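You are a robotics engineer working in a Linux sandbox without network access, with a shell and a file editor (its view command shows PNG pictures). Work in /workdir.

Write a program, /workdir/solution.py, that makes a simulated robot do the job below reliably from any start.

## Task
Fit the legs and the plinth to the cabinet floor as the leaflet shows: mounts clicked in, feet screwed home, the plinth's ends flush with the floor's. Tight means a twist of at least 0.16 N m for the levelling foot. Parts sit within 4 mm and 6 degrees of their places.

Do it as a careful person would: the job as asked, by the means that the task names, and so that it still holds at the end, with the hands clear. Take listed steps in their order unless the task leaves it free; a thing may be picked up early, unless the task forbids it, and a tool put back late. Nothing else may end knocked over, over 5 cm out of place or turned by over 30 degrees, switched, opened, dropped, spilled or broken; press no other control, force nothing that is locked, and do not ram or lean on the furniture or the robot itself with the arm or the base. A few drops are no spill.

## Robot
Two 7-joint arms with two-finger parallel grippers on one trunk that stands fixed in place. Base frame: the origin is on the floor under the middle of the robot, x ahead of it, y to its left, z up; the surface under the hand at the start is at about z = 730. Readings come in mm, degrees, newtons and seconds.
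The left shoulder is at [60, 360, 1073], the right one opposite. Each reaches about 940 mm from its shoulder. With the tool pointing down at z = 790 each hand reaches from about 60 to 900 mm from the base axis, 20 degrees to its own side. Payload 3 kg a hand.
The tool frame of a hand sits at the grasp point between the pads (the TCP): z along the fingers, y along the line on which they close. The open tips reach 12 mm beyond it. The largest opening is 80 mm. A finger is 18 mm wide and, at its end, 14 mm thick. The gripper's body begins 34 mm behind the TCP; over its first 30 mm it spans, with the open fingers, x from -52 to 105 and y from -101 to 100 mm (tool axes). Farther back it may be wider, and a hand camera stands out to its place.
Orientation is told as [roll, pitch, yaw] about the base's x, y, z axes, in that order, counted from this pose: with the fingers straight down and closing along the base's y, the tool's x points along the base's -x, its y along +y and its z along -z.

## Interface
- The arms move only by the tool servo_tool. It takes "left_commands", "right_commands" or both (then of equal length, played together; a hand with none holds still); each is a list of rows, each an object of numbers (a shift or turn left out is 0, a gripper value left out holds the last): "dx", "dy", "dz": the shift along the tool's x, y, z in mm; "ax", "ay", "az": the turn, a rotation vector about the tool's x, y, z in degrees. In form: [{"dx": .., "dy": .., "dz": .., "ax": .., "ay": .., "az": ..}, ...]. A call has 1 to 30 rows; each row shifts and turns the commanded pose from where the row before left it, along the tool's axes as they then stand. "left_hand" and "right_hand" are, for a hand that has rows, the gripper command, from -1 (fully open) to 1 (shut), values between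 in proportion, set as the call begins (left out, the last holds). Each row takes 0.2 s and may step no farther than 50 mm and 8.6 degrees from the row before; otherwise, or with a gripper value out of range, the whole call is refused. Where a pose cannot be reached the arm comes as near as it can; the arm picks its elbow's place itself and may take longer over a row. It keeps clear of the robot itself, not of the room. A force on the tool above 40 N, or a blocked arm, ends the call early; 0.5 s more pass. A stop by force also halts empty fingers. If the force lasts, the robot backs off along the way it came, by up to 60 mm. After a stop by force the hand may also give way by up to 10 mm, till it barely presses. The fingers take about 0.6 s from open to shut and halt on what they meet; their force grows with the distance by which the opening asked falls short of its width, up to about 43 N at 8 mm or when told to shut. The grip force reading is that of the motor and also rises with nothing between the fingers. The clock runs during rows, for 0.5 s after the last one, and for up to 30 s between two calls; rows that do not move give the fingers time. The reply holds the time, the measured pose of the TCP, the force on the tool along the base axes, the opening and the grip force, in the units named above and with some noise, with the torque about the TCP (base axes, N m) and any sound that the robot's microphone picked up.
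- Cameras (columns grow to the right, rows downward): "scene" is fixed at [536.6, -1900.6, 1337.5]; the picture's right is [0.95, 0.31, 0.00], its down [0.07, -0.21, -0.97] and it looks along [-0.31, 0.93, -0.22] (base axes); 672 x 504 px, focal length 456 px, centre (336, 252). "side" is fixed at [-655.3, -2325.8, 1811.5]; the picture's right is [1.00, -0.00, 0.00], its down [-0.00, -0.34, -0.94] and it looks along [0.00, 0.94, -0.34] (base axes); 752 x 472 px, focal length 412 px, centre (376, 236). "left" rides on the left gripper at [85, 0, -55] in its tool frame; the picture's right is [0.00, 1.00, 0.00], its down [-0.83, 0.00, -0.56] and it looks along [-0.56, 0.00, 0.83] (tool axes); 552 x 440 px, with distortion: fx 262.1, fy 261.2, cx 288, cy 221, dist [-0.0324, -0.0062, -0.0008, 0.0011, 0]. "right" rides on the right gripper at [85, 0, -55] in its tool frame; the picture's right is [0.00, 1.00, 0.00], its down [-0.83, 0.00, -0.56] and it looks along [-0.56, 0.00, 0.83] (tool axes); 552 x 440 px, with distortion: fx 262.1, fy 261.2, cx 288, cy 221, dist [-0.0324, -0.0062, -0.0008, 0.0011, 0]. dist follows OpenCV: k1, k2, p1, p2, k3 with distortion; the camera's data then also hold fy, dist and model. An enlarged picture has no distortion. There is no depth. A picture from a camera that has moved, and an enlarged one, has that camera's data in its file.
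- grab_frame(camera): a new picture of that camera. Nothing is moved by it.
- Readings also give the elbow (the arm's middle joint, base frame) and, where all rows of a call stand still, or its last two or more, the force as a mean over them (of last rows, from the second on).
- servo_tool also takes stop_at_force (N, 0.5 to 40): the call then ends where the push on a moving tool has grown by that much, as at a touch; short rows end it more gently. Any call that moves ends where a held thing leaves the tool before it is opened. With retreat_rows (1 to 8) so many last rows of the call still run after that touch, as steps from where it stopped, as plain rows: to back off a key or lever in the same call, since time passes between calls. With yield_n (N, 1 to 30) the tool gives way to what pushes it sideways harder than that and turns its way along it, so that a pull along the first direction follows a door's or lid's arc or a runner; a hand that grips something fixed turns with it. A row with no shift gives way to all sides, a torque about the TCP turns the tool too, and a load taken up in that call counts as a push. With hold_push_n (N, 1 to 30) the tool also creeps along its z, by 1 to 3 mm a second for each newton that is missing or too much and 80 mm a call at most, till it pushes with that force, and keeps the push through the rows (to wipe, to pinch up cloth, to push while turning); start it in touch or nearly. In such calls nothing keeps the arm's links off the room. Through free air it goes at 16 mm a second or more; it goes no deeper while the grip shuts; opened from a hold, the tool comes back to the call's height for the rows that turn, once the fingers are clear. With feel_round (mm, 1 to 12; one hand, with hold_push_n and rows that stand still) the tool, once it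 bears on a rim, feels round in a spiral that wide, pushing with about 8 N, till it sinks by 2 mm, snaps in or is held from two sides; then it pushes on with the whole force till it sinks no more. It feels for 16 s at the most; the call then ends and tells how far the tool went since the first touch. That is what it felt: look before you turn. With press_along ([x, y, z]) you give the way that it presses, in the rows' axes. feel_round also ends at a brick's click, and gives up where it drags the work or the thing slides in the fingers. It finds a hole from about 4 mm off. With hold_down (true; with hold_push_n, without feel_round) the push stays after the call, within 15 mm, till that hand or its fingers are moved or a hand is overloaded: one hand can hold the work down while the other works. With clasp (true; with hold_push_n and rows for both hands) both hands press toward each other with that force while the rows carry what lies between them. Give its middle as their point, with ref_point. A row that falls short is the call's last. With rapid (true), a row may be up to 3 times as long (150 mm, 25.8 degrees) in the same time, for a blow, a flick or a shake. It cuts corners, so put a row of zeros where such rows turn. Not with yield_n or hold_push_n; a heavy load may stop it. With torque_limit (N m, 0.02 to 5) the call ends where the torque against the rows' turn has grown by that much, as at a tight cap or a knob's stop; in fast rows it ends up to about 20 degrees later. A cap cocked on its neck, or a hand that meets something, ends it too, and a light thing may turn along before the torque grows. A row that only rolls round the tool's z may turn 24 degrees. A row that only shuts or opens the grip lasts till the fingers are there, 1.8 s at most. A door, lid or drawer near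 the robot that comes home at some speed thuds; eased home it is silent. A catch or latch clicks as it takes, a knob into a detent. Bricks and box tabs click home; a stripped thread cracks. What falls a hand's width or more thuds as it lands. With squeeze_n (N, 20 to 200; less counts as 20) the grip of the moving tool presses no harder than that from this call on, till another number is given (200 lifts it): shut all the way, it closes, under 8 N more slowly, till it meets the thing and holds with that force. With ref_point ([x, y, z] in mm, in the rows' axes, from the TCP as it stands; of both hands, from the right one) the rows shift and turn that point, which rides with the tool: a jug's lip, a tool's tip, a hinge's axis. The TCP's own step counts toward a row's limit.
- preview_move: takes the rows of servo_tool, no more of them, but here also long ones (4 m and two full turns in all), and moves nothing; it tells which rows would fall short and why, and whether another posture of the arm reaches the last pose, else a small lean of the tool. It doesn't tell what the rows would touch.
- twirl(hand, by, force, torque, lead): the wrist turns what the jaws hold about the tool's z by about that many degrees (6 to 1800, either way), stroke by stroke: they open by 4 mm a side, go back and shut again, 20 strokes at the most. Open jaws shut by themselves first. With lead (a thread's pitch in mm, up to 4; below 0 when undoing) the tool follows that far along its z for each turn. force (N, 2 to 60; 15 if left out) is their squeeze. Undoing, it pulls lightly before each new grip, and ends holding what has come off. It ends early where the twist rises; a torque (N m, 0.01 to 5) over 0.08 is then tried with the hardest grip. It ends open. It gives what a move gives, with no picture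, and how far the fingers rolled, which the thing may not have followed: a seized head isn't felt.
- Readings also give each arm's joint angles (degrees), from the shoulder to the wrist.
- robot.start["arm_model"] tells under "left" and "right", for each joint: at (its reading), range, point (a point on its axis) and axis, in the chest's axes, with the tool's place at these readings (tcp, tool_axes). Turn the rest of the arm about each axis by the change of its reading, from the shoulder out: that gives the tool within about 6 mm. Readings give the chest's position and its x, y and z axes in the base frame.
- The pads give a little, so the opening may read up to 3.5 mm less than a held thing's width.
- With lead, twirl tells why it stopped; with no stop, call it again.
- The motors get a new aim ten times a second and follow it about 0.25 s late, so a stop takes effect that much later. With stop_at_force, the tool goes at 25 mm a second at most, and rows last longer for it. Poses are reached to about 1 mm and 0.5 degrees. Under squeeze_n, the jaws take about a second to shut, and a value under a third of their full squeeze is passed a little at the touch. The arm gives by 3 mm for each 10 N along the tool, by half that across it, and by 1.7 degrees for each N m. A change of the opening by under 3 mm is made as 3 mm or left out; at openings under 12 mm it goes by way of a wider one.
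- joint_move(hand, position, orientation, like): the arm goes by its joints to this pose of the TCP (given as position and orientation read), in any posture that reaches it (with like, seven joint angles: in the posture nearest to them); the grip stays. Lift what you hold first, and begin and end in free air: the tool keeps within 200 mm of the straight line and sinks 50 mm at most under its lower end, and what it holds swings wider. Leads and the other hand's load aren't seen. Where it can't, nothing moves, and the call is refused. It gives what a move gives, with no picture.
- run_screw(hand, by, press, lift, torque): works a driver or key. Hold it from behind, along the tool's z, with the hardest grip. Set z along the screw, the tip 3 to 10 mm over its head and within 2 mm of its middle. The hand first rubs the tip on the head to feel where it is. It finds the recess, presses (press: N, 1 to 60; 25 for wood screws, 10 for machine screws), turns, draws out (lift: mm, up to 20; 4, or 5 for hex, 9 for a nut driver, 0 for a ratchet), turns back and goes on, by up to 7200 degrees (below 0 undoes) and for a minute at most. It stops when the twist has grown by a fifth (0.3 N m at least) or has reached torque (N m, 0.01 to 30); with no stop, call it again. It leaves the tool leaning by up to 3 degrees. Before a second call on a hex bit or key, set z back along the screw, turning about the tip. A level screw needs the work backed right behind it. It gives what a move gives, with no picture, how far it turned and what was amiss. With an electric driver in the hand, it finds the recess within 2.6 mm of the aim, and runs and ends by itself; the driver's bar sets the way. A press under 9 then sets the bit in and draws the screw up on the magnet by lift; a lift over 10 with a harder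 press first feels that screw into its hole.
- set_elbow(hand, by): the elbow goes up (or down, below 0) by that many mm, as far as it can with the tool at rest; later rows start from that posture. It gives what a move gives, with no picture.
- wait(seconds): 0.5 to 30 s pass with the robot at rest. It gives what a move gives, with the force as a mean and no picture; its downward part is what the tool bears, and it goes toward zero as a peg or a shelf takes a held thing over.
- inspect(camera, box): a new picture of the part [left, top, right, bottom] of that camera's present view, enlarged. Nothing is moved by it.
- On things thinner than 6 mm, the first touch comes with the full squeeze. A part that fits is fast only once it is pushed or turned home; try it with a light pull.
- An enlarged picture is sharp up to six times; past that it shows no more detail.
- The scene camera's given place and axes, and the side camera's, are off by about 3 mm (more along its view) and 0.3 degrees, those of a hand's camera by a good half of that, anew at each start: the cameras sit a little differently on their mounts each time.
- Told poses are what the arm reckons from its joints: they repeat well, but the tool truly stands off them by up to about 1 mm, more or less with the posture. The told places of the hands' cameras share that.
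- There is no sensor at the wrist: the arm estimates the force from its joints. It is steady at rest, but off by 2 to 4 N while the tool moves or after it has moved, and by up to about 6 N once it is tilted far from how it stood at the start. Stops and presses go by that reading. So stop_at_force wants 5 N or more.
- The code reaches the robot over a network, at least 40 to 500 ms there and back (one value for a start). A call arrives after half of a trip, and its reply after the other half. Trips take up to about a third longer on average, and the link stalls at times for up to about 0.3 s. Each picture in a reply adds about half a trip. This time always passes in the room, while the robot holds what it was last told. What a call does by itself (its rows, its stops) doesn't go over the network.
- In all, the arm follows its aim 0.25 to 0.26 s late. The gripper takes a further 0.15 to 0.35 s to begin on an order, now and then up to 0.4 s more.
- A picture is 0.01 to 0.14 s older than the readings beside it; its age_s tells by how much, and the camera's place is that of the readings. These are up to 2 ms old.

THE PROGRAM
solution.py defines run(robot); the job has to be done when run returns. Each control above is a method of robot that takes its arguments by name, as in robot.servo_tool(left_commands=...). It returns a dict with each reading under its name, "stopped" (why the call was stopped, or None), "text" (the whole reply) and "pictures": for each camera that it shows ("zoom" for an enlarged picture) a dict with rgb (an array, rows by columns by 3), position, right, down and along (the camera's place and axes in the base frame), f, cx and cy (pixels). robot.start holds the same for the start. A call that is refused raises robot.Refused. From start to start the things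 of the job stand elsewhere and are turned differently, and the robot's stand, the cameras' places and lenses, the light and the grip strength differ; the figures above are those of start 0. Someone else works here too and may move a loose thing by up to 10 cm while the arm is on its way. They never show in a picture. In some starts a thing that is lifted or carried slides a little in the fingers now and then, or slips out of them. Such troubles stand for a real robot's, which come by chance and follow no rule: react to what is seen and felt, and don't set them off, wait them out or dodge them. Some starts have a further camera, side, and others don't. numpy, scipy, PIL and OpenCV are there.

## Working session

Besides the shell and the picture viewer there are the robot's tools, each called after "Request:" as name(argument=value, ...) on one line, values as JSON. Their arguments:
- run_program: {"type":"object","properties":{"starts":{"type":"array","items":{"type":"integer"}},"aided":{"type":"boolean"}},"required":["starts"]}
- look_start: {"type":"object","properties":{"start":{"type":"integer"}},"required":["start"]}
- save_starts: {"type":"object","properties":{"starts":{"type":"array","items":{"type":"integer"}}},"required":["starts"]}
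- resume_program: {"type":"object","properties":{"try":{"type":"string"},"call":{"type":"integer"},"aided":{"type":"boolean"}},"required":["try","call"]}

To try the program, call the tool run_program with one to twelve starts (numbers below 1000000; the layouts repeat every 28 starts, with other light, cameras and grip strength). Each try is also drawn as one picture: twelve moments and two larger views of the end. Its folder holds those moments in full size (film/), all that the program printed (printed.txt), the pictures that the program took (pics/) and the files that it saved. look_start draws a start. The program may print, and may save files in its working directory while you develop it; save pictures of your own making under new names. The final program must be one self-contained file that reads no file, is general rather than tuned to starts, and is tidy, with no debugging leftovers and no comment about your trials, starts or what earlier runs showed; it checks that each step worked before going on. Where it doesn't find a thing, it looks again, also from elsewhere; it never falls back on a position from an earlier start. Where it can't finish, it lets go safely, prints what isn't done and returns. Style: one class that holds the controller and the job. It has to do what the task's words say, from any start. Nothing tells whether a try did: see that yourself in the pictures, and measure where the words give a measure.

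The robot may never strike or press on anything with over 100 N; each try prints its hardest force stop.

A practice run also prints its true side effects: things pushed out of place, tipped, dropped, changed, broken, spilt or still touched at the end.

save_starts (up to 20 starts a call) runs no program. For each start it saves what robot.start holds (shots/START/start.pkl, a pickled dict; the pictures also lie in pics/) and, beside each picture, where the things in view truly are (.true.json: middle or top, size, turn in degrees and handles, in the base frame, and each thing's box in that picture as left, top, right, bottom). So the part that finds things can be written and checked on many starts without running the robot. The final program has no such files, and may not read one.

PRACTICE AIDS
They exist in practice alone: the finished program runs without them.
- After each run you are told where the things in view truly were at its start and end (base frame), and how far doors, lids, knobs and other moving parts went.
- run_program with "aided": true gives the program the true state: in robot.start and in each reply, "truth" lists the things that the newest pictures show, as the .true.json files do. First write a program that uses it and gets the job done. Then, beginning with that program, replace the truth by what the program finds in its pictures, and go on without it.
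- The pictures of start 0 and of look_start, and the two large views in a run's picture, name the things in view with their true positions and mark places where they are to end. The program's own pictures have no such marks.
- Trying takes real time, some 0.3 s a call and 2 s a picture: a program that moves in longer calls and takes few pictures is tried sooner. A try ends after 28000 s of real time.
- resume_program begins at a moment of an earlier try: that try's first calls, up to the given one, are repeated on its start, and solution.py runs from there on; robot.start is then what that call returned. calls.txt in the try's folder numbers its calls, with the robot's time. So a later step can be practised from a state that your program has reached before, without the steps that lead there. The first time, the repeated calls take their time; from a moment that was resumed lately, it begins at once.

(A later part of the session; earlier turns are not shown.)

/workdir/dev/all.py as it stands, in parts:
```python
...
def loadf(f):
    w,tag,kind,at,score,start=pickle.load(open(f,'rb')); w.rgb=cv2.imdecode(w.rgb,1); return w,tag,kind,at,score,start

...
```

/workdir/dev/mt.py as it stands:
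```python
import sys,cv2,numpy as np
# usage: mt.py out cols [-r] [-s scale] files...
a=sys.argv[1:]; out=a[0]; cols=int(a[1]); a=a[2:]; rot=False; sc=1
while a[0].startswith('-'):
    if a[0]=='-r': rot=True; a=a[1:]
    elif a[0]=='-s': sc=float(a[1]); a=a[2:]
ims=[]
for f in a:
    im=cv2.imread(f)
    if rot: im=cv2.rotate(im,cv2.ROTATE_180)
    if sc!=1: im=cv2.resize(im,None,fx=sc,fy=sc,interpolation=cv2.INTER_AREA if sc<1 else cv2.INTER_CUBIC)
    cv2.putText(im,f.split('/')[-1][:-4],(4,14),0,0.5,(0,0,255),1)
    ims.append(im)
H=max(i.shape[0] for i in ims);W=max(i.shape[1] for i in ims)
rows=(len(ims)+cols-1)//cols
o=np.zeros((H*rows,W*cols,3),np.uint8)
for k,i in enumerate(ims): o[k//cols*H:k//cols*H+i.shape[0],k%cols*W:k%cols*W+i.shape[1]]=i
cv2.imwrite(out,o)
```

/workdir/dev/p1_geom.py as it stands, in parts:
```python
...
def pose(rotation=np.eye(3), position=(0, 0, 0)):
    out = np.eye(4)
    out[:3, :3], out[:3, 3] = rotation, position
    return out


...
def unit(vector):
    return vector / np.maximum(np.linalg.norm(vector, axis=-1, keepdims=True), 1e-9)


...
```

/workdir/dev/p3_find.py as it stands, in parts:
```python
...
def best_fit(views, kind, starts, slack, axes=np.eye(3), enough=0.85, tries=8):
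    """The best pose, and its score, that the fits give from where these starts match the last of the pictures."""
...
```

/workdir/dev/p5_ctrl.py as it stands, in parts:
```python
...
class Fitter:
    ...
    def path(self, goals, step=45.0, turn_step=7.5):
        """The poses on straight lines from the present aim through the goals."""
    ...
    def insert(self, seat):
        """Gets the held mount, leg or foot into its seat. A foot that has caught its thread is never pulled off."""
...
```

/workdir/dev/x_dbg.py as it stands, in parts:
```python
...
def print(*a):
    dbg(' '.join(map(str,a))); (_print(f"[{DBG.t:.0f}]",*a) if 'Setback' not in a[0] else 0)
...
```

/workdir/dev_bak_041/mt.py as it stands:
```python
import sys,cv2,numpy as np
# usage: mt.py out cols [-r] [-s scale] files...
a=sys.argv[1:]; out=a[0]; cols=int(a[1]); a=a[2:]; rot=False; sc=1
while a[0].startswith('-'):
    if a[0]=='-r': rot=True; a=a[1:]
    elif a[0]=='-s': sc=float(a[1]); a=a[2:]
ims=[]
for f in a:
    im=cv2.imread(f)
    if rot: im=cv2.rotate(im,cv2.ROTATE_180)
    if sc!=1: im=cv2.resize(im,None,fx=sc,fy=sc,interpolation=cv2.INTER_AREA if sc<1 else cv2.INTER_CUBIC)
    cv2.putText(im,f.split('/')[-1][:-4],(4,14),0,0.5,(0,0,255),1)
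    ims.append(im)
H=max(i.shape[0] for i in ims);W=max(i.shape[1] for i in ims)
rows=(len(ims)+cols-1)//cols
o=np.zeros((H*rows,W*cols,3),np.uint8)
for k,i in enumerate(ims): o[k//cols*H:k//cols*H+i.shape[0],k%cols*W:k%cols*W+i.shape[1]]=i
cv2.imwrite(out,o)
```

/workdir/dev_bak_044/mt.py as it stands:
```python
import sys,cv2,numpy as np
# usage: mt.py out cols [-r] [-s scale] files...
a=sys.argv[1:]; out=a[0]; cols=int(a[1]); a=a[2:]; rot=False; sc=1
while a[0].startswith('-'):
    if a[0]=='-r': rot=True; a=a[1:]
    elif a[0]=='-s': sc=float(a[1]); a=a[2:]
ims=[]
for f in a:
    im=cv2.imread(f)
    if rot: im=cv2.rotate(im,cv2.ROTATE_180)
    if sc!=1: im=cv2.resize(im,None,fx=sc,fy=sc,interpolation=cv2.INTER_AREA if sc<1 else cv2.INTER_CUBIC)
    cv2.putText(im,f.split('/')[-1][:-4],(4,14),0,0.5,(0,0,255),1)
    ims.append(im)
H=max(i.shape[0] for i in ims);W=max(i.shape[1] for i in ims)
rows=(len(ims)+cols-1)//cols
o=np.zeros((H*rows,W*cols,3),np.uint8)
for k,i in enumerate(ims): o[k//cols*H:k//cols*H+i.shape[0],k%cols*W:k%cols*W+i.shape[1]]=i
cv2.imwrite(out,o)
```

```bash
cd /workdir && cat dev/p6_plinth.py dev/p7_work.py dev/p9_run.py dev/x_dbg.py dev/e_drop.py dev/ed.py; cat dev/lg.sh dev/res.sh
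```

```text
    # ------------------------------------------------------------ the plinth

    def plinth_homes(self):
        centre = np.mean([self.fitted[seat]["mount"].pose[:3, 3] for seat in FRONT], 0)
        return [pose(self.floor.pose[:3, :3], centre) @ pose(turn(Z, yaw), (-CHANNEL, 0, PLATE + 3.1)) for yaw in (0, 180)]

    def see_plinth(self, expected):
        """The plinth's pose at the clips, by how it stands to one of them in the idle hand's pictures from the front."""
        viewer, room = OTHER[self.hand], self.room()
        along = max(SEATS[seat][1] * SIDE[viewer] for seat in FRONT) * SIDE[viewer]
        clip = self.plinth_homes()[0] @ pose(turn(Z, 180), (CHANNEL, along, -3.1))
        target = np.r_[clip[0, 3] - CHANNEL, clip[1, 3] + 20 * SIDE[viewer], (clip[2, 3] + expected[2, 3]) / 2 + 35]
        options = [(bearing / 15 + slope / 30 + away / 200, viewpoint(target, away, slope, -bearing * SIDE[viewer]))
                   for slope, bearing, away in product((35, 45, 55, 65), (22, 32, 45), (330, 400))]
        pivot = pose(position=69 * Z)
        starts = [expected @ pivot @ pose(turn(X, swing)) @ inverse(pivot) for swing in (0, 1.5, -1.5, 3, -3, 5, -5, 8, -8, 12, -12)]
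        for _ in range(4):
            tool = min(options, key=lambda option: option[0] + self.strain(viewer, option[1])
                       + 3 * self.crowding(room, viewer, option[1], 80))[1]
            if not self.post_idle_hand(tool):
                continue
            wide, close = self.look(hand=viewer), self.look(target, 170, viewer)
            hands = close.blockers
            wide.blockers = close.blockers = hands + placed(self.fitted[seat]["clip"] for seat in FRONT)
            at, score = best_fit([wide, close], "plinth", starts, [5, 0.2, 0.1, 0.02, 6, 6], enough=SURE["plinth"])
            for view in (wide, close): dbg_fit(view, "plinth", "plinth", at, score, expected)  #DBG
            close.blockers = hands + [(SHAPES["plinth"], at)] + placed(thing for thing in self.assembly() if thing.kind != "clip")
            seen, sure = best_fit([close], "clip", [clip], [0.02] * 4 + [3, 3])
            dbg_fit(close, "plinth", "clip", seen, sure, clip)  #DBG
            if score > SEEN["plinth"] and sure > SEEN["clip"]:
                return shifted(at, (clip - seen)[:3, 3])
            self.setbacks.append(tool)
        raise RuntimeError("the plinth wasn't seen at its clips")

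    def plinth_misses(self, at):
        """How far the plinth stands out along the floor, and how far its higher end lies above the channel's bottom."""
        ends = apply(inverse(self.plinth_homes()[0]) @ at, [[0, -150, 0], [0, 150, 0]])
        dbg(f"plinth misses {np.round(ends - [[0, y, 0] for y in np.sign(ends[:, 1]) * 150], 1).tolist()}")  #DBG
        return ends[:, 1].mean(), ends[:, 2].max()

    def take_plinth(self):
        """Looks at the plinth from just above it and lifts it out of its stand, or out of the clips."""
        plinth, homes = self.plinth, self.plinth_homes()
        room = self.room([plinth])
        plan = self.plan(plinth, homes, 46, room=room)
        if plan:
            dbg_plan(plan)  #DBG
            self.travel(plan.hand, shifted(plan.tool, 65 * plan.back), 80)
            view = self.look()
            starts = [plinth.pose @ pose(turn(Z, yaw)) for yaw in (0, 1, -1)]
            at, score = best_fit([view], "plinth", starts, [0.05, 0.05, 1, 4, 4, 0.5])
            dbg_fit(view, "stand", "plinth", at, score, plinth.pose)  #DBG
            if score < SEEN["plinth"]:
                self.setbacks.append(plan.tool)
                raise RuntimeError("the plinth isn't where it was")
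            plinth.pose, self.stand = at, self.stand if plinth.in_clips else at
            plan = self.plan(plinth, homes, 46, like=plan.tool, room=room)
        if not plan:
            return self.make_way([thing for thing in self.loose if apart(middle(thing), middle(plinth)) < 250])
        if not plinth.in_clips:
            plinth.taken = plan.tool
        self.take(plan)

    def see_held_plinth(self):
        """Updates the held plinth's pose in the hand; True if it is as expected."""
        plinth, grip = self.held, self.held.grip
        seen = inverse(self.tool()) @ self.see_plinth(self.tool() @ grip)
        swing = turn_between(grip, seen)[1]
        plinth.grip = pose(turn(Y, swing) @ grip[:3, :3], [seen[0, 3], grip[1, 3], seen[2, 3]])
        dbg(f"plinth in hand {np.round((seen - grip)[:3, 3], 1)} {np.round(turn_between(grip, seen), 1)}")  #DBG
        return distance(grip, plinth.grip) < 3 and abs(swing) < 1

    def set_plinth(self):
        """Leans the held plinth against the clips' tall backs, which lines it up with their channels, and pushes it down."""
        plinth, back = self.held, self.floor.pose[:3, 0]
        home = self.bring(self.plinth_homes(), 58)
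        for attempt in range(4):
            for _ in range(3):
                steady = self.see_held_plinth()
                goal = home @ inverse(plinth.grip)
                self.move(shifted(goal, 45 * Z - 5 * back), step=10)
                if steady:
                    break
            self.move(shifted(goal, 23 * Z - 5 * back), step=4)
            for height in (23, 8):
                self.servo(self.path([shifted(goal, height * Z + (4 + attempt) * back)], 1.5), touching=True)
                dbg(f"plinth {height} {np.round((self.tool() - goal)[:3, 3], 1)} {np.round(turn_between(goal, self.tool()), 1)} {self.force()}")  #DBG
            self.ease()
            self.press(18, 14)
            dbg(f"plinth pressed {np.round((self.tool() - goal)[:3, 3], 1)} {np.round(turn_between(goal, self.tool()), 1)} {self.force()}")  #DBG
            self.ease()
            self.check_grip()
            self.see_held_plinth()
            along, high = self.plinth_misses(self.tool() @ plinth.grip)
            if abs(along) < 1.9 and high < 3:
                plinth.pose, plinth.in_clips = shifted(home, along * self.floor.pose[:3, 1]), True
                return self.release()
            self.move(shifted(goal, 45 * Z), step=4)
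        raise RuntimeError("the plinth didn't go into its clips")

    def fit_plinth(self):
        """One try to fit the plinth, and a look whether it sits right with the hand off it."""
        plinth = self.plinth
        if plinth.in_clips:
            plinth.pose = self.see_plinth(plinth.pose)
            along, high = self.plinth_misses(plinth.pose)
            plinth.seen = abs(along) < 2.8 and high < 3.3
        if not plinth.seen:
            self.take_plinth()
            if self.held:
                self.set_plinth()
    # ------------------------------------------------------------ the whole job

    def count(self, kind):
        return sum(kind in stack for stack in self.fitted)

    def left_to_do(self):
        done = [thing.kind for thing in self.assembly() if thing.seen and thing.fast]
        left = [kind for kind, count in NEEDED.items() for _ in range(count - done.count(kind))]
        return left + ["plinth"] * (not (self.plinth and self.plinth.seen))

    def advance(self):
        """Does the next step of the job."""
        if self.upset:
            self.recover()
            self.survey()
            self.upset = False
        doubtful = [seat for seat, stack in enumerate(self.fitted) if not all(part.seen and part.fast for part in stack.values())]
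        kind = self.left_to_do()[0]
        if doubtful:
            self.secure(doubtful[0])
        elif kind == "plinth":
            self.fit_plinth()
        elif kind != "leg" or self.count("leg") or not self.bring_near():
            self.fit_part(kind)

    def work(self):
        """Advances till the job is done or no longer gets on; after a setback the table is surveyed again."""
        for hand in reversed(HANDS):
            self.hand = hand
            self.move(shifted(self.tool(), (PARKED[hand][2, 3] - self.tool()[2, 3]) * Z), PARKED[hand], opening=80)
        self.carry_on()

    def carry_on(self):
        least, idle = np.inf, 0
        while self.left_to_do() and idle < 22:
            idle = 0 if len(self.left_to_do()) < least else idle + 1
            least = min(least, len(self.left_to_do()))
            dbg_state(self)  #DBG
            try:
                self.advance()
            except (RuntimeError, self.robot.Refused) as trouble:
                print(f"Setback: {trouble}.")
                self.upset = True
        try:
            self.recover()
            self.travel(self.hand, PARKED[self.hand], 80)
        except (RuntimeError, self.robot.Refused) as trouble:
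            print(f"The hand couldn't be parked: {trouble}.")
        print("Not done: " + ", ".join(self.left_to_do()) if self.left_to_do() else "Done.")


def run(robot):
    Fitter(robot).work()

import pickle,time
DBG=Record(n=0,t=0.0,calls=0,truth={},t0=time.time())
def dbg(m): open('log.txt','a').write(f"[{DBG.t:5.0f}s] {m}\n")
def dbg0(m): print(f"[{DBG.t:5.0f}s] {m}",flush=True)
def ps(T): return f"{np.round(T[:3,3],1).tolist()} yaw {heading(T[:3,0]):.1f} lean {lean(T):.1f}"
def dbg_reply(s,name,a):
    r=s.reading; DBG.t=r['time']; h=s.hand
    line=f"  {name} {h} {r[h+'_position']} F{r[h+'_ft_force']} gap {r[h+'_finger_gap']} {r.get('heard') or ''} {r['stopped'] or ''}"
    with open('moves.txt','a') as o: o.write(f"{DBG.t:7.1f} {line} {r[h+'_orientation']} {[k for k in a if 'commands' not in k]}\n")
    if r.get('heard') or name=='twirl' or (r['stopped'] and 'stop_at_force' not in a): dbg(line[:200])
def dbg_state(s):
    d={k:v for k,v in vars(s).items() if k not in('robot','reading')}
    pickle.dump(d,open(f"state_{s.reading['time']:06.1f}.pkl",'wb'))
def resumed(robot,path):
    f=Fitter.__new__(Fitter); vars(f).update(pickle.load(open(path,'rb'))); f.robot=robot; f.reading=robot.start
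    for k in ('seen','in_clips'): vars(f.plinth).setdefault(k,False)
    return f
def dbg_things(s):
    dbg('floor '+ps(s.floor.pose)+' plinth '+ps(s.plinth.pose))
    dbg(' '.join(f"{t.kind}({middle(t)[0]:.0f},{middle(t)[1]:.0f},{middle(t)[2]:.0f}{',l%d'%lean(t.pose) if lean(t.pose)>5 else ''};{t.score:.2f})" for t in sorted(s.loose,key=lambda t:t.kind)))
def dbg_plan(p):
    y,t=yaw_and_tilt(p.tool); dbg(f"pick {p.thing.kind} {np.round(middle(p.thing)).tolist()} lean {lean(p.thing.pose):.0f} {p.hand} yaw {y:.0f} tilt {np.linalg.norm(t):.0f} z {p.tool[2,3]:.1f} cost {p.cost:.1f} real {time.time()-DBG.t0:.0f}")
def dbg_fit(v,tag,kind,at,score,start):
    DBG.n+=1
    tr=''
    if tag in('study','examine','examine-all') and DBG.truth:
        c=apply(at,SHAPES[kind].middle); t=min(DBG.truth,key=lambda t:np.linalg.norm(np.array(t['centre'])-c))
        tr=f" at {np.round(c).tolist()} l{lean(at):.0f} true {t['name'][-5:]} {np.round(np.array(t['centre'])-c).tolist()} l{t.get('tilt')}" if tag=='study' or lean(at)>5 else ''
    im=(((v.rgb/255.)**0.6*255)).astype(np.uint8)[:,:,::-1].copy()
    f=match_edges(v,SHAPES[kind],at,1.0)
    if f:
        for p,m,c in zip(project(v,f.points),f.miss,f.clarity):
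            col=(0,255,0) if abs(m)<max(0.3,f.grain) and c>0.4 else (0,0,255) if c>0.4 else (255,128,0)
            cv2.circle(im,(int(p[0]*16),int(p[1]*16)),16,col,-1,cv2.LINE_AA,4)
    cv2.putText(im,f"{tag[:20]} {kind} {score:.2f}",(4,34),0,0.6,(0,255,255),2)
    cv2.imwrite(f"f{DBG.n:03d}.jpg",im)
    w=Record(**vars(v)); w.blurred={}; w.rgb=cv2.imencode('.png',v.rgb)[1]
    w.blockers=[(Record(solids=[Record(corners=q.corners,normals=q.normals,offsets=q.offsets) for q in b.solids]),T) for b,T in v.blockers]
    pickle.dump((w,tag,kind,at,score,start),open(f"f{DBG.n:03d}.pkl",'wb'))
    dbg(f"  f{DBG.n:03d} {tag} {kind} {score:.2f} d{np.round(apply(at,SHAPES[kind].middle)-apply(start,SHAPES[kind].middle),1).tolist()} r{np.round(turn_between(start,at),1).tolist()}{tr}")
_print=print
def print(*a):
    dbg(' '.join(map(str,a))); (_print(f"[{DBG.t:.0f}]",*a) if 'Setback' not in a[0] else 0)
def dbg_stray(s,views,things):
    pickle.dump([[(v.pose,v.lens,np.int8(v.news*100),cv2.imencode('.jpg',v.rgb)[1]) for v in views],things],open(f"stray_{DBG.t:06.1f}.pkl",'wb'))

_make_view=make_view
class Spy:
    def __init__(s,r): s.r=r
    def __getattr__(s,n):
        f=getattr(s.r,n)
        if n not in('inspect','grab_frame'): return f
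        def g(**k):
            o=f(**k); t=o.get('truth')
            if isinstance(t,dict): t=t.get('things')
            DBG.truth=[x for x in (t or []) if isinstance(x,dict) and 'centre' in x] or DBG.truth
            return o
        return g

class Dropper(Fitter):
    """practice only: lets parts go at random moments of a carry"""
    P = 0.3
    def take(self, plan):
        self.drop_in = None
        super().take(plan)
        if not hasattr(self, 'rng'):
            self.rng = np.random.default_rng(int(self.robot.start['pictures']['left']['rgb'].sum()) % 100000)
        if plan.thing.kind != 'plinth' and self.rng.random() < self.P and getattr(self, 'drops', 0) < 5:
            self.drop_in = self.rng.uniform(0.2, 7)
    def servo(self, poses, opening=None, touching=False, **o):
        if self.held and self.held.hand == self.hand and getattr(self, 'drop_in', None) is not None and not touching and not o and self.held.stack is None:
            n = len(poses) - 1
            if n * 0.2 > self.drop_in:
                k = max(min(int(self.drop_in / 0.2), n - 1), 0); self.drop_in = None; self.drops = getattr(self, 'drops', 0) + 1
                if k: super().servo(poses[:k + 1])
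                super().servo(poses[k:k + 5], 80); super().servo([self.aim[self.hand]] * 4, 80)
                dbg(f"DROP {self.held.kind} at {np.round(poses[k][:3, 3])}"); self.held = None
                raise RuntimeError("dropped")
            self.drop_in -= n * 0.2 + 0.5
        return super().servo(poses, opening, touching, **o)

def run(robot):
    Dropper(Spy(robot)).work()

import re
class Ed:
    def __init__(s,p): s.p='/workdir/dev/'+p; s.s=open(s.p).read()
    def rep(s,a,b,all=False):
        assert s.s.count(a)>=1,a
        assert all or s.s.count(a)==1,('many',a)
        s.s=s.s.replace(a,b); s.save()
    def method(s,name,new):
        m=re.search(r'    def '+name+r'\(.*?(?=\n    def |\n    # -----|\Z)',s.s,re.S); assert m,name
        s.s=s.s[:m.start()]+(new.strip('\n')+'\n' if new else '')+s.s[m.end()+(0 if new else 1):]; s.save()
    def func(s,name,new):
        m=re.search(r'^def '+name+r'\(.*?(?=\n\n\n|\Z)',s.s,re.S|re.M); assert m,name
        s.s=s.s[:m.start()]+new.strip('\n')+s.s[m.end():]; s.save()
    def save(s): open(s.p,'w').write(s.s)
#!/bin/sh
# lg.sh run t0 t1 : log without survey lines
awk -v a=${2:-0} -v b=${3:-99999} '{t=$0; sub(/^\[ */,"",t); t=t+0; if(t>=a && t<=b) print}' /workdir/runs/$1/log.txt | grep -v "^\[[^]]*\] \(floor\|clip(\|foot(\|leg(\|mount(\)" | sed 's/, /,/g; s/  */ /g' | cut -c1-${4:-130}
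#!/bin/sh
# res.sh run time : the state file at/after that time and the call to resume from
cd /workdir; python3 - "$1" "$2" <<'P'
import sys,glob
run,t=sys.argv[1],float(sys.argv[2])
fs=sorted(glob.glob(f'/workdir/runs/{run}/state_*.pkl'),key=lambda f:float(f.split('_')[-1][:-4]))
f=min(fs,key=lambda f:abs(float(f.split('_')[-1][:-4])-t)); ts=float(f.split('_')[-1][:-4])
calls=[l.split() for l in open(f'/workdir/runs/{run}/calls.txt')]
print(f, [c for c in calls if abs(float(c[1])-ts)<0.35])
P
```

```bash
cd /workdir && dev/lg.sh 044_start12 820 1100 150 | tail -90
```

```text
[ 927s] f150 seat seated mount 0.97 d[-0.3,-5.4,-1.4] r[0.0,-0.1,-0.5]
[ 927s] way [0.25,0.0,-0.94] NO FRONT lean 0.3
[ 931s] hover 1 miss [ 0.04 -0.19 0.17] [ 0.07 0.26 -0.09]
[ 931s] f151 held clip 0.84 d[-0.2,-0.1,-0.2] r[0.0,-0.2,-0.0]
[ 931s] f152 line clip 0.84 d[0.0,-0.0,-0.0] r[0.0,-0.0,-0.0]
[ 931s] f153 seat seated mount 0.48 d[-4.1,0.8,-1.4] r[0.0,-0.0,-0.0]
[ 933s] f154 line clip 0.79 d[0.0,-1.0,0.1] r[0.0,0.2,0.0]
[ 933s] f155 seat seated mount 0.97 d[-0.3,-5.3,-1.4] r[0.0,-0.1,-0.5]
[ 933s] way [0.11,0.0,-1.03] NO FRONT lean 0.3
[ 936s] f156 held clip 0.84 d[0.0,0.1,0.0] r[0.0,-0.3,-0.0]
[ 936s] f157 line clip 0.84 d[0.0,-0.0,-0.0] r[0.0,-0.0,-0.0]
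[ 936s] f158 seat seated mount 0.49 d[-8.4,1.0,-1.5] r[-0.0,-0.0,-0.0]
[ 938s] f159 line clip 0.80 d[-0.2,-1.5,-0.0] r[0.0,0.2,0.0]
[ 938s] f160 seat seated mount 0.97 d[-0.4,-5.3,-1.5] r[-0.0,-0.1,-0.5]
[ 938s] way [-0.05,-0.0,-0.41] NO FRONT lean 0.2
[ 946s] enter clip [0.66,0.1,21.09] (rim 21) [-3.6 -3.2 33.3]
[ 948s] f161 held clip 0.82 d[-0.1,0.1,0.2] r[0.0,-0.1,-0.0]
[ 957s] f162 held clip 0.82 d[0.1,0.4,-0.3] r[0.0,-0.0,-0.0]
[ 957s] f163 line clip 0.82 d[-0.0,-0.0,0.0] r[0.0,0.0,-0.0]
[ 957s] f164 seat seated mount 0.36 d[-1.0,0.9,-1.4] r[-0.0,0.0,-0.0]
[ 959s] f165 line clip 0.76 d[0.2,-1.1,-0.2] r[0.0,0.3,0.0]
[ 959s] f166 seat seated mount 0.95 d[0.4,-4.7,-1.3] r[0.1,-0.0,-0.5]
[ 959s] way [-0.45,-0.01,-3.9] NO FRONT lean 0.4
[ 961s] hover 0 miss [-0.07 0.17 1.02] [ 0. 0.14 -0.19]
[ 961s] f167 held clip 0.84 d[-0.2,-0.6,-0.1] r[0.0,-0.2,-0.0]
[ 961s] f168 line clip 0.84 d[0.0,0.0,-0.0] r[0.0,-0.0,-0.0]
[ 961s] f169 seat seated mount 0.56 d[-5.5,0.6,-1.3] r[-0.0,-0.0,-0.0]
[ 963s] f170 line clip 0.78 d[0.3,-1.1,-0.0] r[0.0,0.1,0.0]
[ 963s] f171 seat seated mount 0.97 d[0.4,-5.0,-1.3] r[-0.0,-0.1,-0.5]
[ 963s] way [0.02,0.0,-0.59] NO FRONT lean 0.2
[ 971s] enter clip [0.13,-0.64,20.86] (rim 21) [-3.9 -2. 32.6]
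[ 972s] f172 held clip 0.80 d[0.2,0.2,0.0] r[0.0,-0.0,-0.0]
[ 982s] f173 held clip 0.83 d[-0.5,0.0,0.1] r[0.0,-0.1,-0.0]
[ 982s] f174 line clip 0.83 d[-0.0,-0.0,0.0] r[0.0,-0.0,-0.0]
[ 982s] f175 seat seated mount 0.41 d[-2.1,0.7,-1.4] r[-0.0,0.0,-0.0]
[ 984s] f176 line clip 0.77 d[0.4,-1.3,-0.2] r[0.0,0.3,0.0]
[ 984s] f177 seat seated mount 0.95 d[0.3,-4.7,-1.3] r[0.1,-0.1,-0.5]
[ 984s] way [0.56,0.01,-4.33] NO FRONT lean 0.4
[ 996s] hover 6 miss [ 0.07 -0.15 0.38] [ 0.05 0.03 -0.2 ]
[ 996s] f178 held clip 0.84 d[0.3,0.0,-0.2] r[0.0,-0.2,-0.0]
[ 996s] f179 line clip 0.84 d[0.0,-0.0,-0.0] r[0.0,-0.0,-0.0]
[ 996s] f180 seat seated mount 0.56 d[0.6,0.8,-1.4] r[0.0,-0.0,-0.0]
[ 998s] f181 line clip 0.78 d[0.2,-1.2,0.0] r[0.0,0.2,-0.0]
[ 998s] f182 seat seated mount 0.97 d[0.3,-4.9,-1.4] r[0.0,-0.1,-0.5]
[ 998s] way [0.06,0.0,-1.09] NO FRONT lean 0.0
[ 1002s] f183 held clip 0.84 d[-0.1,-0.1,0.1] r[0.0,-0.2,-0.0]
[ 1002s] f184 line clip 0.84 d[0.0,0.0,-0.0] r[0.0,-0.0,-0.0]
[ 1002s] f185 seat seated mount 0.56 d[-1.0,0.9,-1.4] r[-0.0,-0.0,-0.0]
[ 1004s] f186 line clip 0.78 d[0.2,-1.3,-0.1] r[0.0,0.2,0.0]
[ 1004s] f187 seat seated mount 0.96 d[0.3,-4.9,-1.3] r[-0.0,-0.1,-0.5]
[ 1004s] way [-0.1,-0.0,-0.42] NO FRONT lean 0.2
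[ 1012s] enter clip [0.67,0.28,21.05] (rim 21) [-4.1 -0.9 33.1]
[ 1013s] f188 held clip 0.81 d[-0.0,-0.1,0.1] r[0.0,0.1,-0.0]
[ 1022s] f189 held clip 0.81 d[0.3,0.1,-0.3] r[0.0,-0.2,-0.0]
[ 1022s] f190 line clip 0.81 d[0.0,0.0,-0.0] r[0.0,0.0,-0.0]
[ 1022s] f191 seat seated mount 0.49 d[1.5,8.8,6.9] r[-0.0,-0.0,0.1]
[ 1024s] f192 line clip 0.77 d[-0.0,-1.0,0.1] r[0.0,0.4,0.0]
[ 1024s] f193 seat seated mount 0.95 d[0.4,-4.7,-1.3] r[0.1,-0.0,-0.4]
[ 1024s] way [-0.57,-0.01,-4.06] NO FRONT lean 0.4
[ 1028s] hover 1 miss [-0.13 -0.03 1.06] [ 0.09 -0.09 0.01]
[ 1028s] f194 held clip 0.83 d[-0.2,0.3,0.2] r[0.0,-0.3,-0.0]
[ 1028s] f195 line clip 0.84 d[-0.0,-0.0,-0.0] r[0.0,-0.0,-0.0]
[ 1028s] f196 seat seated mount 0.46 d[-1.9,0.8,-1.4] r[0.0,0.0,-0.0]
[ 1030s] f197 line clip 0.78 d[-0.0,-1.5,-0.0] r[0.0,0.2,-0.0]
[ 1030s] f198 seat seated mount 0.97 d[0.4,-5.1,-1.3] r[0.0,-0.1,-0.5]
[ 1030s] way [-0.05,-0.0,-0.49] NO FRONT lean 0.1
[ 1038s] enter clip [0.22,0.28,21.45] (rim 21) [-0.4 -1.3 32.3]
[ 1039s] f199 held clip 0.80 d[-0.0,0.1,-0.1] r[0.0,-0.1,-0.0]
[ 1048s] f200 held clip 0.82 d[-0.3,-0.7,-0.0] r[0.0,0.1,-0.0]
[ 1048s] f201 line clip 0.82 d[0.0,-0.0,-0.0] r[0.0,0.0,-0.0]
[ 1048s] f202 seat seated mount 0.48 d[10.7,9.8,4.0] r[0.0,-0.0,0.1]
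[ 1050s] f203 line clip 0.75 d[-0.3,-0.3,0.2] r[0.0,0.2,0.0]
[ 1050s] f204 seat seated mount 0.96 d[-0.1,-4.7,-1.3] r[0.1,-0.1,-0.4]
[ 1050s] way [-0.26,-0.01,-5.18] NO FRONT lean 0.5
[ 1063s] hover 6 miss [-0.17 -0.09 0.44] [-0.06 -0.17 0.03]
[ 1063s] f205 held clip 0.84 d[-0.2,0.3,0.3] r[0.0,-0.3,-0.0]
[ 1063s] f206 line clip 0.85 d[-0.0,-0.0,-0.0] r[0.0,0.0,-0.0]
[ 1063s] f207 seat seated mount 0.49 d[-4.5,0.6,-1.2] r[0.0,-0.0,-0.0]
[ 1065s] f208 line clip 0.80 d[0.0,-0.9,-0.1] r[0.0,0.2,0.0]
[ 1065s] f209 seat seated mount 0.97 d[-0.1,-5.2,-1.3] r[0.0,-0.1,-0.4]
[ 1065s] way [-0.13,-0.0,-1.12] NO FRONT lean 0.1
[ 1068s] f210 held clip 0.84 d[0.1,0.0,-0.3] r[0.0,-0.2,-0.0]
[ 1068s] f211 line clip 0.84 d[0.0,0.0,-0.0] r[0.0,-0.0,-0.0]
[ 1068s] f212 seat seated mount 0.48 d[3.0,0.6,-1.4] r[-0.0,0.0,0.0]
[ 1070s] f213 line clip 0.77 d[0.2,-1.6,-0.1] r[0.0,0.1,0.0]
[ 1070s] f214 seat seated mount 0.97 d[0.2,-5.4,-1.4] r[-0.0,-0.1,-0.4]
[ 1070s] way [-0.26,-0.01,-0.44] NO FRONT lean 0.2
[ 1078s] enter clip [0.56,0.5,20.82] (rim 21) [-6.3 -1.6 34.1]
[ 1080s] f215 held clip 0.79 d[-0.1,-0.1,0.2] r[0.0,0.0,-0.0]
[ 1089s] Setback: the clip found no way onto its mount.
```

```bash
cd /workdir && dev/lg.sh 044_start11 1400 1600 170 | head -50
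```

```text
[ 1433s] twirl right [545.1,111.4,849.6] F[-0.6,1.1,0.1] gap 70.9 
[ 1473s] twirl right [545.8,111.6,847.6] F[-1.2,0.2,-0.3] gap 70.6 the twist at the wrist rose to the torque asked for
[ 1473s] screwed [0.19 1.25 0.45]
[ 1478s] f161 fitted foot 0.66 d[-1.3,-0.7,1.2] r[0.4,0.1,0.1]
[ 1478s] pick plinth [716.0,24.0,778.0] lean 0 right yaw 89 tilt 0 z 804.6 cost 0.0 real 1643
[ 1483s] f162 stand plinth 0.85 d[-2.0,0.4,0.2] r[-0.0,0.0,0.7]
[ 1496s] route [414.8,170.2,1037.8] yaw 158.0 lean 179.2 left hand would fall short: row 4,5 (row 4: the arm would meet the other arm; short by 38.0 mm and 5.0 degrees; n
[ 1496s] route [414.8,170.2,1037.8] yaw 158.0 lean 179.2 left hand would fall short: row 5,6,7 (row 5: the arm would meet the other arm; short by 47.0 mm and 7.0 degrees;
[ 1496s] route [414.8,170.2,1037.8] yaw 158.0 lean 179.2 left hand would fall short: row 4,5 (row 4: the arm would meet the other arm; short by 38.0 mm and 5.0 degrees; n
[ 1496s] route [414.8,170.2,1037.8] yaw 158.0 lean 179.2 left hand would fall short: row 5,6,7 (row 5: the arm would meet the other arm; short by 44.0 mm and 6.0 degrees;
[ 1496s] route [377.5,185.3,1095.1] yaw 158.0 lean 179.2 left hand would fall short: row 4,5 (row 4: the arm would meet the other arm; short by 10.0 mm and 2.0 degrees; n
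[ 1496s] route [377.5,185.3,1095.1] yaw 158.0 lean 179.2 left hand would fall short: row 5,6,7 (row 5: the arm would meet the other arm; short by 8.0 mm and 1.0 degrees; 
[ 1496s] route [377.5,185.3,1095.1] yaw 158.0 lean 179.2 left hand would fall short: row 4,5 (row 4: the arm would meet the other arm; short by 10.0 mm and 2.0 degrees; n
[ 1496s] route [377.5,185.3,1095.1] yaw 158.0 lean 179.2 left hand would fall short: row 5,6,7 (row 5: the arm would meet the other arm; short by 8.0 mm and 1.0 degrees; 
[ 1496s] route [456.2,165.5,1052.5] yaw 148.0 lean 170.8 left hand would fall short: row 4,5 (row 4: the arm would meet the other arm; short by 49.0 mm and 6.0 degrees; n
[ 1496s] route [456.2,165.5,1052.5] yaw 148.0 lean 170.8 left hand would fall short: row 5,6,7 (row 5: the arm would meet the other arm; short by 44.0 mm and 5.0 degrees;
[ 1496s] route [456.2,165.5,1052.5] yaw 148.0 lean 170.8 left hand would fall short: row 4,5 (row 4: the arm would meet the other arm; short by 48.0 mm and 6.0 degrees; n
[ 1496s] route [456.2,165.5,1052.5] yaw 148.0 lean 170.8 left hand would fall short: row 5,6,7 (row 5: the arm would meet the other arm; short by 44.0 mm and 5.0 degrees;
[ 1496s] route [414.8,170.2,1037.8] yaw 158.0 lean 179.2 left hand would fall short: row 4,5 (row 4: the arm would meet the other arm; short by 38.0 mm and 5.0 degrees; n
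[ 1496s] route [414.8,170.2,1037.8] yaw 158.0 lean 179.2 left hand would fall short: row 5,6,7 (row 5: the arm would meet the other arm; short by 47.0 mm and 7.0 degrees;
[ 1496s] route [414.8,170.2,1037.8] yaw 158.0 lean 179.2 left hand would fall short: row 4,5 (row 4: the arm would meet the other arm; short by 38.0 mm and 5.0 degrees; n
[ 1496s] route [414.8,170.2,1037.8] yaw 158.0 lean 179.2 left hand would fall short: row 5,6,7 (row 5: the arm would meet the other arm; short by 44.0 mm and 6.0 degrees;
[ 1496s] Setback: the plinth wasn't seen at its clips.
[ 1549s] 
[ 1549s] pick plinth [714.0,25.0,778.0] lean 0 left yaw -90 tilt 0 z 804.8 cost 0.0 real 1704
[ 1555s] f163 stand plinth 0.81 d[2.2,5.4,-0.6] r[0.0,0.0,0.2]
[ 1568s] route [414.5,-171.4,1038.1] yaw -158.0 lean 179.2 right hand would fall short: row 4,5 (row 4: the arm would meet the other arm; short by 30.0 mm and 4.0 degrees
[ 1568s] route [414.5,-171.4,1038.1] yaw -158.0 lean 179.2 right hand would fall short: row 5,6,7 (row 5: the arm would meet the other arm; short by 32.0 mm and 5.0 degre
[ 1568s] route [414.5,-171.4,1038.1] yaw -158.0 lean 179.2 right hand would fall short: row 4,5 (row 4: the arm would meet the other arm; short by 27.0 mm and 4.0 degrees
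[ 1568s] route [414.5,-171.4,1038.1] yaw -158.0 lean 179.2 right hand would fall short: row 5,6,7 (row 5: the arm would meet the other arm; short by 29.0 mm and 4.0 degre
[ 1571s] f164 plinth plinth 0.72 d[0.0,-3.8,0.4] r[0.3,0.2,0.1]
[ 1571s] f165 plinth plinth 0.72 d[0.0,-3.8,0.4] r[0.3,0.2,0.1]
[ 1571s] f166 plinth clip 0.69 d[-0.0,2.3,-1.3] r[0.0,0.0,0.0]
[ 1571s] plinth in hand [-5.9 -0.2 -1.8] [ 0.2 0.3 -0.1]
[ 1574s] f167 plinth plinth 0.71 d[0.0,2.2,-0.5] r[-0.3,-0.1,0.0]
[ 1574s] f168 plinth plinth 0.71 d[0.0,2.2,-0.5] r[-0.3,-0.1,0.0]
[ 1574s] f169 plinth clip 0.79 d[-0.0,2.2,-0.5] r[-0.0,0.0,0.0]
[ 1574s] plinth in hand [-0.3 0.1 -0. ] [-0.1 -0.3 -0. ]
[ 1578s] plinth 23 [ 0.8 -0.8 22.9] [0.1 1. 0.2] [-9.7 -0.7 1.3]
[ 1581s] plinth 8 [ 0.5 -1.1 8.3] [0.1 1. 0.1] [-10.3 -1.5 1.4]
[ 1586s] plinth pressed [-0.4 -1.8 3.4] [-0.1 0.4 0.2] [-8.3 2.6 17.3]
[ 1588s] f170 plinth plinth 0.69 d[-0.0,2.6,-1.8] r[0.1,0.3,0.0]
[ 1588s] f171 plinth plinth 0.69 d[-0.0,2.6,-1.8] r[0.1,0.3,0.0]
[ 1588s] f172 plinth clip 0.91 d[-0.0,1.3,0.6] r[-0.0,-0.0,0.0]
[ 1588s] plinth in hand [ 1.4 -0.2 2.4] [ 0.3 0.1 -0. ]
[ 1588s] plinth misses [[-1.2,-0.5,1.2],[-0.8,-0.5,0.9]]
[ 1594s] f173 plinth plinth 0.81 d[0.0,1.5,-0.1] r[-0.2,-0.0,0.1]
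[ 1594s] f174 plinth plinth 0.81 d[0.0,1.5,-0.1] r[-0.2,-0.0,0.1]
[ 1594s] f175 plinth clip 0.94 d[-0.0,1.4,0.4] r[-0.0,-0.0,0.0]
[ 1594s] plinth misses [[-0.2,-0.6,-1.1],[0.3,-0.6,-0.0]]
```

```bash
cd /workdir && dev/lg.sh 044_start12 700 830 150 | head -60; cd runs/044_start12 && python3 ../../dev/mt.py /tmp/a.png 3 f156.jpg f158.jpg f160.jpg
```

```text
[ 701s] f059 line clip 0.81 d[0.1,-1.1,0.1] r[-0.0,0.2,0.0]
[ 701s] f060 seat seated mount 0.95 d[-0.3,-5.4,-1.2] r[0.1,-0.1,-0.5]
[ 701s] way [-1.01,-0.02,-4.19] NO FRONT lean 0.3
[ 708s] hover 3 miss [-0.18 0.05 0.32] [-0.1 0.23 0.01]
[ 708s] f061 held clip 0.87 d[-0.1,-0.1,0.1] r[-0.0,-0.1,0.0]
[ 708s] f062 line clip 0.87 d[0.0,0.0,0.0] r[-0.0,0.0,0.0]
[ 708s] f063 seat seated mount 0.52 d[-7.9,0.1,-1.3] r[0.0,0.0,-0.0]
[ 710s] f064 line clip 0.78 d[0.1,-0.7,-0.1] r[-0.0,0.3,0.0]
[ 710s] f065 seat seated mount 0.97 d[-0.4,-5.8,-1.3] r[0.1,-0.1,-0.5]
[ 710s] way [-0.19,-0.01,-0.97] NO FRONT lean 0.1
[ 724s] hover 6 miss [ 0.1 -0.04 -0.46] [-0.09 0.06 -0.02]
[ 724s] f066 held clip 0.85 d[0.1,0.0,-0.0] r[0.0,-0.3,0.0]
[ 724s] f067 line clip 0.86 d[-0.0,0.0,0.0] r[0.0,0.0,0.0]
[ 724s] f068 seat seated mount 0.52 d[-6.1,0.1,-1.4] r[-0.0,-0.0,-0.0]
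[ 725s] f069 line clip 0.78 d[0.1,-0.8,-0.1] r[0.0,0.3,0.0]
[ 725s] f070 seat seated mount 0.97 d[-0.4,-5.6,-1.3] r[0.1,-0.0,-0.5]
[ 725s] way [-0.09,-0.0,-1.81] NO FRONT lean 0.1
[ 729s] f071 held clip 0.86 d[0.1,-0.4,-0.3] r[-0.0,-0.3,0.0]
[ 729s] f072 line clip 0.87 d[0.0,0.0,-0.0] r[-0.0,0.0,0.0]
[ 729s] f073 seat seated mount 0.52 d[-4.9,0.0,-1.5] r[0.0,-0.0,-0.0]
[ 731s] f074 line clip 0.80 d[-0.1,-1.1,0.1] r[-0.0,0.2,0.0]
[ 731s] f075 seat seated mount 0.97 d[-0.3,-5.7,-1.3] r[0.0,-0.1,-0.5]
[ 731s] way [-0.26,-0.01,-0.46] NO FRONT lean 0.0
[ 739s] enter clip [0.74,-0.19,20.71] (rim 21) [-1.7 -1.3 33.3]
[ 741s] f076 held clip 0.81 d[-0.2,0.2,0.1] r[0.0,0.4,0.0]
[ 750s] f077 held clip 0.83 d[0.4,0.0,0.6] r[0.0,-0.1,0.0]
[ 750s] f078 line clip 0.83 d[0.0,-0.0,-0.0] r[0.0,-0.0,0.0]
[ 750s] f079 seat seated mount 0.46 d[-1.6,9.4,5.1] r[0.0,-0.0,0.1]
[ 752s] f080 line clip 0.77 d[-0.3,-1.1,-0.5] r[0.0,0.2,0.0]
[ 752s] f081 seat seated mount 0.94 d[0.1,-5.2,-1.3] r[0.1,-0.0,-0.6]
[ 752s] way [0.22,0.01,-4.17] NO FRONT lean 0.4
[ 772s] hover 10 miss [ 0.14 0.17 -0.26] [-0.02 0.13 0.01]
[ 772s] f082 held clip 0.83 d[-0.4,0.4,-0.2] r[0.0,-0.2,0.0]
[ 772s] f083 line clip 0.83 d[0.1,0.0,-0.1] r[0.0,0.1,0.0]
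[ 772s] f084 seat seated mount 0.48 d[0.2,9.2,5.9] r[-0.0,-0.0,0.0]
[ 773s] f085 line clip 0.78 d[-0.1,-1.7,-0.1] r[0.0,0.2,0.0]
[ 773s] f086 seat seated mount 0.96 d[0.2,-5.3,-1.4] r[0.1,-0.0,-0.6]
[ 773s] way [0.44,0.01,-2.02] NO FRONT lean 0.1
[ 781s] hover 3 miss [ 0. -0.2 -0.1] [-0.04 0.12 -0. ]
[ 781s] f087 held clip 0.83 d[0.0,0.1,-0.2] r[0.0,-0.2,0.0]
[ 781s] f088 line clip 0.83 d[0.0,0.0,-0.0] r[0.0,0.0,0.0]
[ 781s] f089 seat seated mount 0.48 d[-5.9,0.9,-1.4] r[0.0,-0.0,-0.0]
[ 783s] f090 line clip 0.79 d[-0.2,-2.0,-0.3] r[0.0,0.2,0.0]
[ 783s] f091 seat seated mount 0.96 d[0.2,-5.3,-1.4] r[0.1,-0.0,-0.6]
[ 783s] way [-0.03,-0.0,-1.64] NO FRONT lean 0.1
[ 787s] f092 held clip 0.85 d[-0.2,-0.5,0.1] r[0.0,-0.2,0.0]
[ 787s] f093 line clip 0.85 d[0.0,-0.0,-0.0] r[0.0,0.0,0.0]
[ 787s] f094 seat seated mount 0.56 d[-3.5,0.7,-1.3] r[0.0,-0.0,-0.0]
[ 789s] f095 line clip 0.80 d[-0.0,-1.8,-0.2] r[0.0,0.3,0.0]
[ 789s] f096 seat seated mount 0.97 d[0.2,-5.4,-1.5] r[0.0,-0.1,-0.6]
[ 789s] way [-0.25,-0.01,-0.44] NO FRONT lean 0.2
[ 797s] enter clip [0.26,0.07,20.85] (rim 21) [-0.6 1.2 32.2]
[ 798s] f097 held clip 0.81 d[-0.1,0.1,0.1] r[0.0,-0.1,0.0]
[ 807s] f098 held clip 0.81 d[0.1,-0.0,-0.1] r[0.0,-0.0,0.0]
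[ 807s] f099 line clip 0.81 d[0.0,0.0,-0.0] r[0.0,0.0,0.0]
[ 807s] f100 seat seated mount 0.48 d[-0.2,9.6,5.6] r[-0.0,-0.0,0.1]
[ 809s] f101 line clip 0.77 d[-0.1,-1.6,-0.0] r[0.0,0.1,0.0]
[ 809s] f102 seat seated mount 0.95 d[0.2,-4.9,-1.3] r[0.1,-0.0,-0.5]
[ 809s] way [-0.21,-0.01,-5.31] NO FRONT lean 0.3
[ 813s] hover 1 miss [-0.15 -0.06 0.7 ] [ 0.29 0. -0.07]
```

View /tmp/a.png

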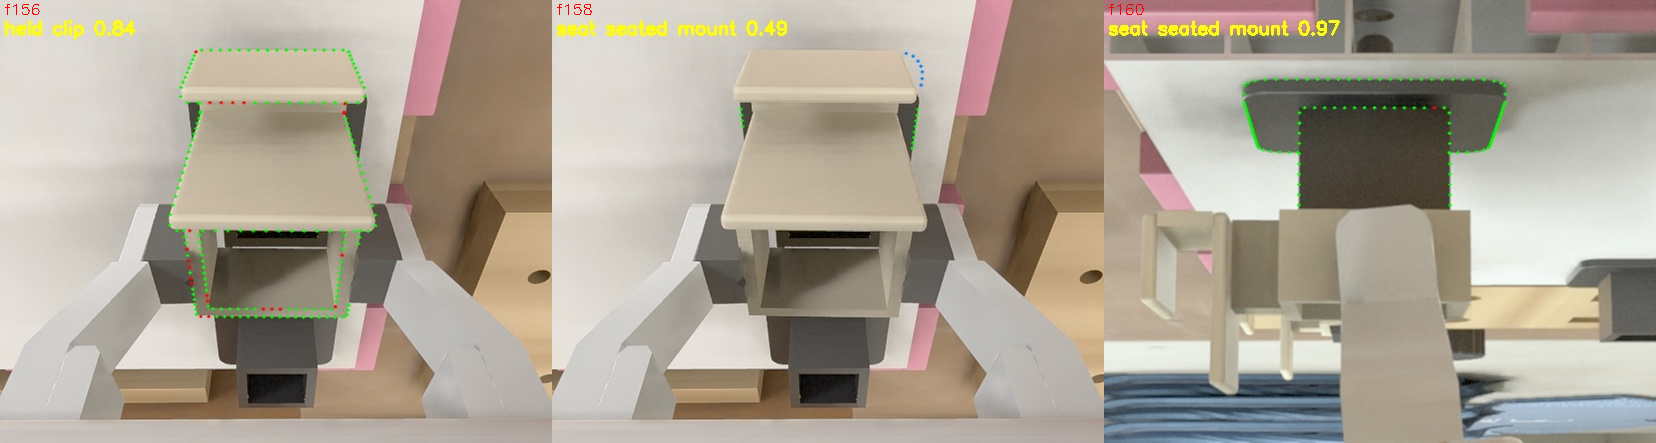

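```bash
cd /workdir && for d in runs/04[1-4]*; do [ -f $d/log.txt ] && echo "$d ways $(grep -c '] way ' $d/log.txt) nofront $(grep -c 'NO FRONT' $d/log.txt) enter $(grep -c 'enter clip' $d/log.txt) : $(grep 'pick clip' $d/log.txt | sed 's/.*lean//; s/z .*//' | tr '\n' ';')"; done
```

```text
runs/041_start11 ways 34 nofront 0 enter 0 :  0 left yaw -31 tilt 0 ;
runs/042_start11 ways 2 nofront 0 enter 0 :  0 left yaw -31 tilt 0 ;
runs/043_start11 ways 7 nofront 0 enter 3 :  0 left yaw -31 tilt 0 ;
runs/044_start11 ways 16 nofront 0 enter 2 :  0 left yaw -30 tilt 0 ; 0 left yaw -31 tilt 0 ;
runs/044_start12 ways 58 nofront 53 enter 18 :  0 left yaw -70 tilt 0 ; 0 right yaw 70 tilt 0 ;
runs/044_start13 ways 0 nofront 0 enter 0 : 
runs/044_start17 ways 0 nofront 0 enter 0 : 
runs/044_start18 ways 0 nofront 0 enter 0 : 
runs/044_start23 ways 0 nofront 0 enter 0 : 
runs/044_start24 ways 8 nofront 4 enter 2 :  0 left yaw -81 tilt 0 ; 0 left yaw 68 tilt 0 ; 14 left yaw -0 tilt 14 ;
runs/044_start26 ways 0 nofront 0 enter 0 : 
runs/044_start27 ways 11 nofront 0 enter 2 :  0 right yaw 109 tilt 0 ; 0 left yaw -2 tilt 0 ;
runs/044_start8 ways 7 nofront 3 enter 2 :  0 left yaw 32 tilt 0 ; 0 left yaw -90 tilt 0 ; 30 left yaw -0 tilt 30 ;
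```

```bash
cd /workdir && cat dev/all.py | head -60; cat > dev/t_front.py <<'E'
import sys,re; sys.path.insert(0,'/workdir/dev')
from all import *
for run in sys.argv[1:]:
    L=open(f'/workdir/runs/{run}/log.txt').read().split('\n')
    for i,l in enumerate(L):
        if '] way ' not in l: 
            if 'enter clip' in l: print(l)
            continue
        ns=[int(re.search(r'f(\d+)',x).group(1)) for x in L[i-4:i] if re.search(r' f\d+ (line|seat)',x)]
        if len(ns)!=4: continue
        a,b,c,d=[loadf(run,n) for n in ns]
        part,side_part,side_at,under=a[3],c[3],d[3],d[5]
        kind=d[2]
        w=(side_at-side_part)[:3,3]
        own=b[0]; ray=unit(side_at[:3,3]+21*Z-d[0].pose[:3,3])
        lat=unit(np.cross(Z,ray))
        axes=np.c_[ray,lat,np.cross(ray,lat)]
        start=pose(under[:3,:3],part[:3,3]+w)
        at,s=best_fit([own],kind,[start],[0.05,0.05,0.3,2,0.1,0.1],axes)
        way=(at-part)[:3,3]+24*Z
        print(l[:50],'| side',np.round(w+24*Z,2),'new',np.round(way,2),round(s,2))
E
python3 dev/t_front.py 044_start12 | head -70
```

```text
import glob,json,pickle,time,sys
DEBUG=0
exec(compile("".join(open(f).read() for f in sorted(glob.glob("/workdir/dev/p[0-8]_*.py"))),"src","exec"))
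sys.path.insert(0,'/workdir/dev')
from truth import things as true_things
KIND={'leg mount':'mount','plinth clip':'clip','cabinet leg':'leg','levelling foot':'foot','plinth board':'plinth'}
def true_parts(s):
    out=[]
    for t in true_things(s%28):
        k=KIND.get(t['name'])
        if k:
            R=turn(Z,t['yaw']-90*(k=='clip')+90*(k=='plinth')); c=np.array(t['centre'])
            out.append(Record(kind=k,centre=c,tilt=t['tilt'],pose=pose(R,c-R@SHAPES[k].middle),yaw=t['yaw']))
    return out
def load_view(f):
    d=json.load(open(f[:-4]+'.json')); d['rgb']=cv2.imread(f)[:,:,::-1].copy(); return make_view(d)
def survey_views(run,skip=0):
    fs=sorted(f for f in glob.glob(f'/workdir/runs/{run}/pics/*.png') if ('left' in f or 'right' in f) and '/000_' not in f)[skip:skip+8]
    out=[]
    for f in fs:
        v=load_view(f); v.hand='left' if 'left' in f else 'right'
        v.blockers=[(box_body(np.vstack([finger_boxes(80),PALM_BOXES[:1]])),v.pose@inverse(CAMERA))]
        out.append(v)
    return out
def ps(T): return f"{np.round(T[:3,3],1)} yaw {heading(T[:3,0]):.1f} lean {lean(T):.1f}"
def sheet(ims,cols,out,sc=1):
    H=max(i.shape[0] for i in ims);W=max(i.shape[1] for i in ims); rows=(len(ims)+cols-1)//cols
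    o=np.zeros((H*rows,W*cols,3),np.uint8)
    for k,i in enumerate(ims): o[k//cols*H:k//cols*H+i.shape[0],k%cols*W:k%cols*W+i.shape[1]]=i
    if sc!=1: o=cv2.resize(o,None,fx=sc,fy=sc,interpolation=cv2.INTER_AREA)
    cv2.imwrite(out,o)
def loadf(f):
    w,tag,kind,at,score,start=pickle.load(open(f,'rb')); w.rgb=cv2.imdecode(w.rgb,1); return w,tag,kind,at,score,start

def loadstate(run,t):
    fs=glob.glob(f'/workdir/runs/{run}/state_*.pkl'); p=min(fs,key=lambda f:abs(float(f.split('_')[-1][:-4])-t))
    f=Fitter.__new__(Fitter); vars(f).update(pickle.load(open(p,'rb'))); return f
def dbg(*a): pass
dbg_plan=dbg_fit=dbg_state=dbg_things=dbg_stray=dbg
def pic_view(f):
    v=load_view(f); v.hand='left' if 'left' in f else 'right'
    v.blockers=[(box_body(np.vstack([finger_boxes(80),PALM_BOXES[:1]])),v.pose@inverse(CAMERA))]
    return v
def last_survey(run,t):
    """the 8 wide views taken last before time t"""
    calls=[l.split() for l in open(f'/workdir/runs/{run}/calls.txt')]
    n=sum(1 for c in calls if len(c)>3 and c[3].startswith('grab_frame') and float(c[1])<=t)
    fs=sorted((f for f in glob.glob(f'/workdir/runs/{run}/pics/*.png') if ('left' in f or 'right' in f) and '/000_' not in f),key=lambda f:int(f.split('/')[-1].split('_')[0]))
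    return [pic_view(f) for f in fs[n-8:n]]
def crops(views,p,n=2,half=70,sc=3):
    out=[]
    for v in sorted(views,key=lambda v:apart(v.pose[:3,3],p))[:n]:
        c=project(v,np.array(p,float))[0].astype(int)
        im=cv2.copyMakeBorder(((v.rgb[:,:,::-1]/255.)**0.6*255).astype(np.uint8),200,200,200,200,cv2.BORDER_CONSTANT)[c[1]+200-half:c[1]+200+half,c[0]+200-half:c[0]+200+half]
        out.append(cv2.resize(im,None,fx=sc,fy=sc,interpolation=cv2.INTER_CUBIC))
    return outTraceback (most recent call last):
  File "/workdir/dev/t_front.py", line 11, in <module>
    a,b,c,d=[loadf(run,n) for n in ns]
             ~~~~~^^^^^^^
TypeError: loadf() takes 1 positional argument but 2 were given
```

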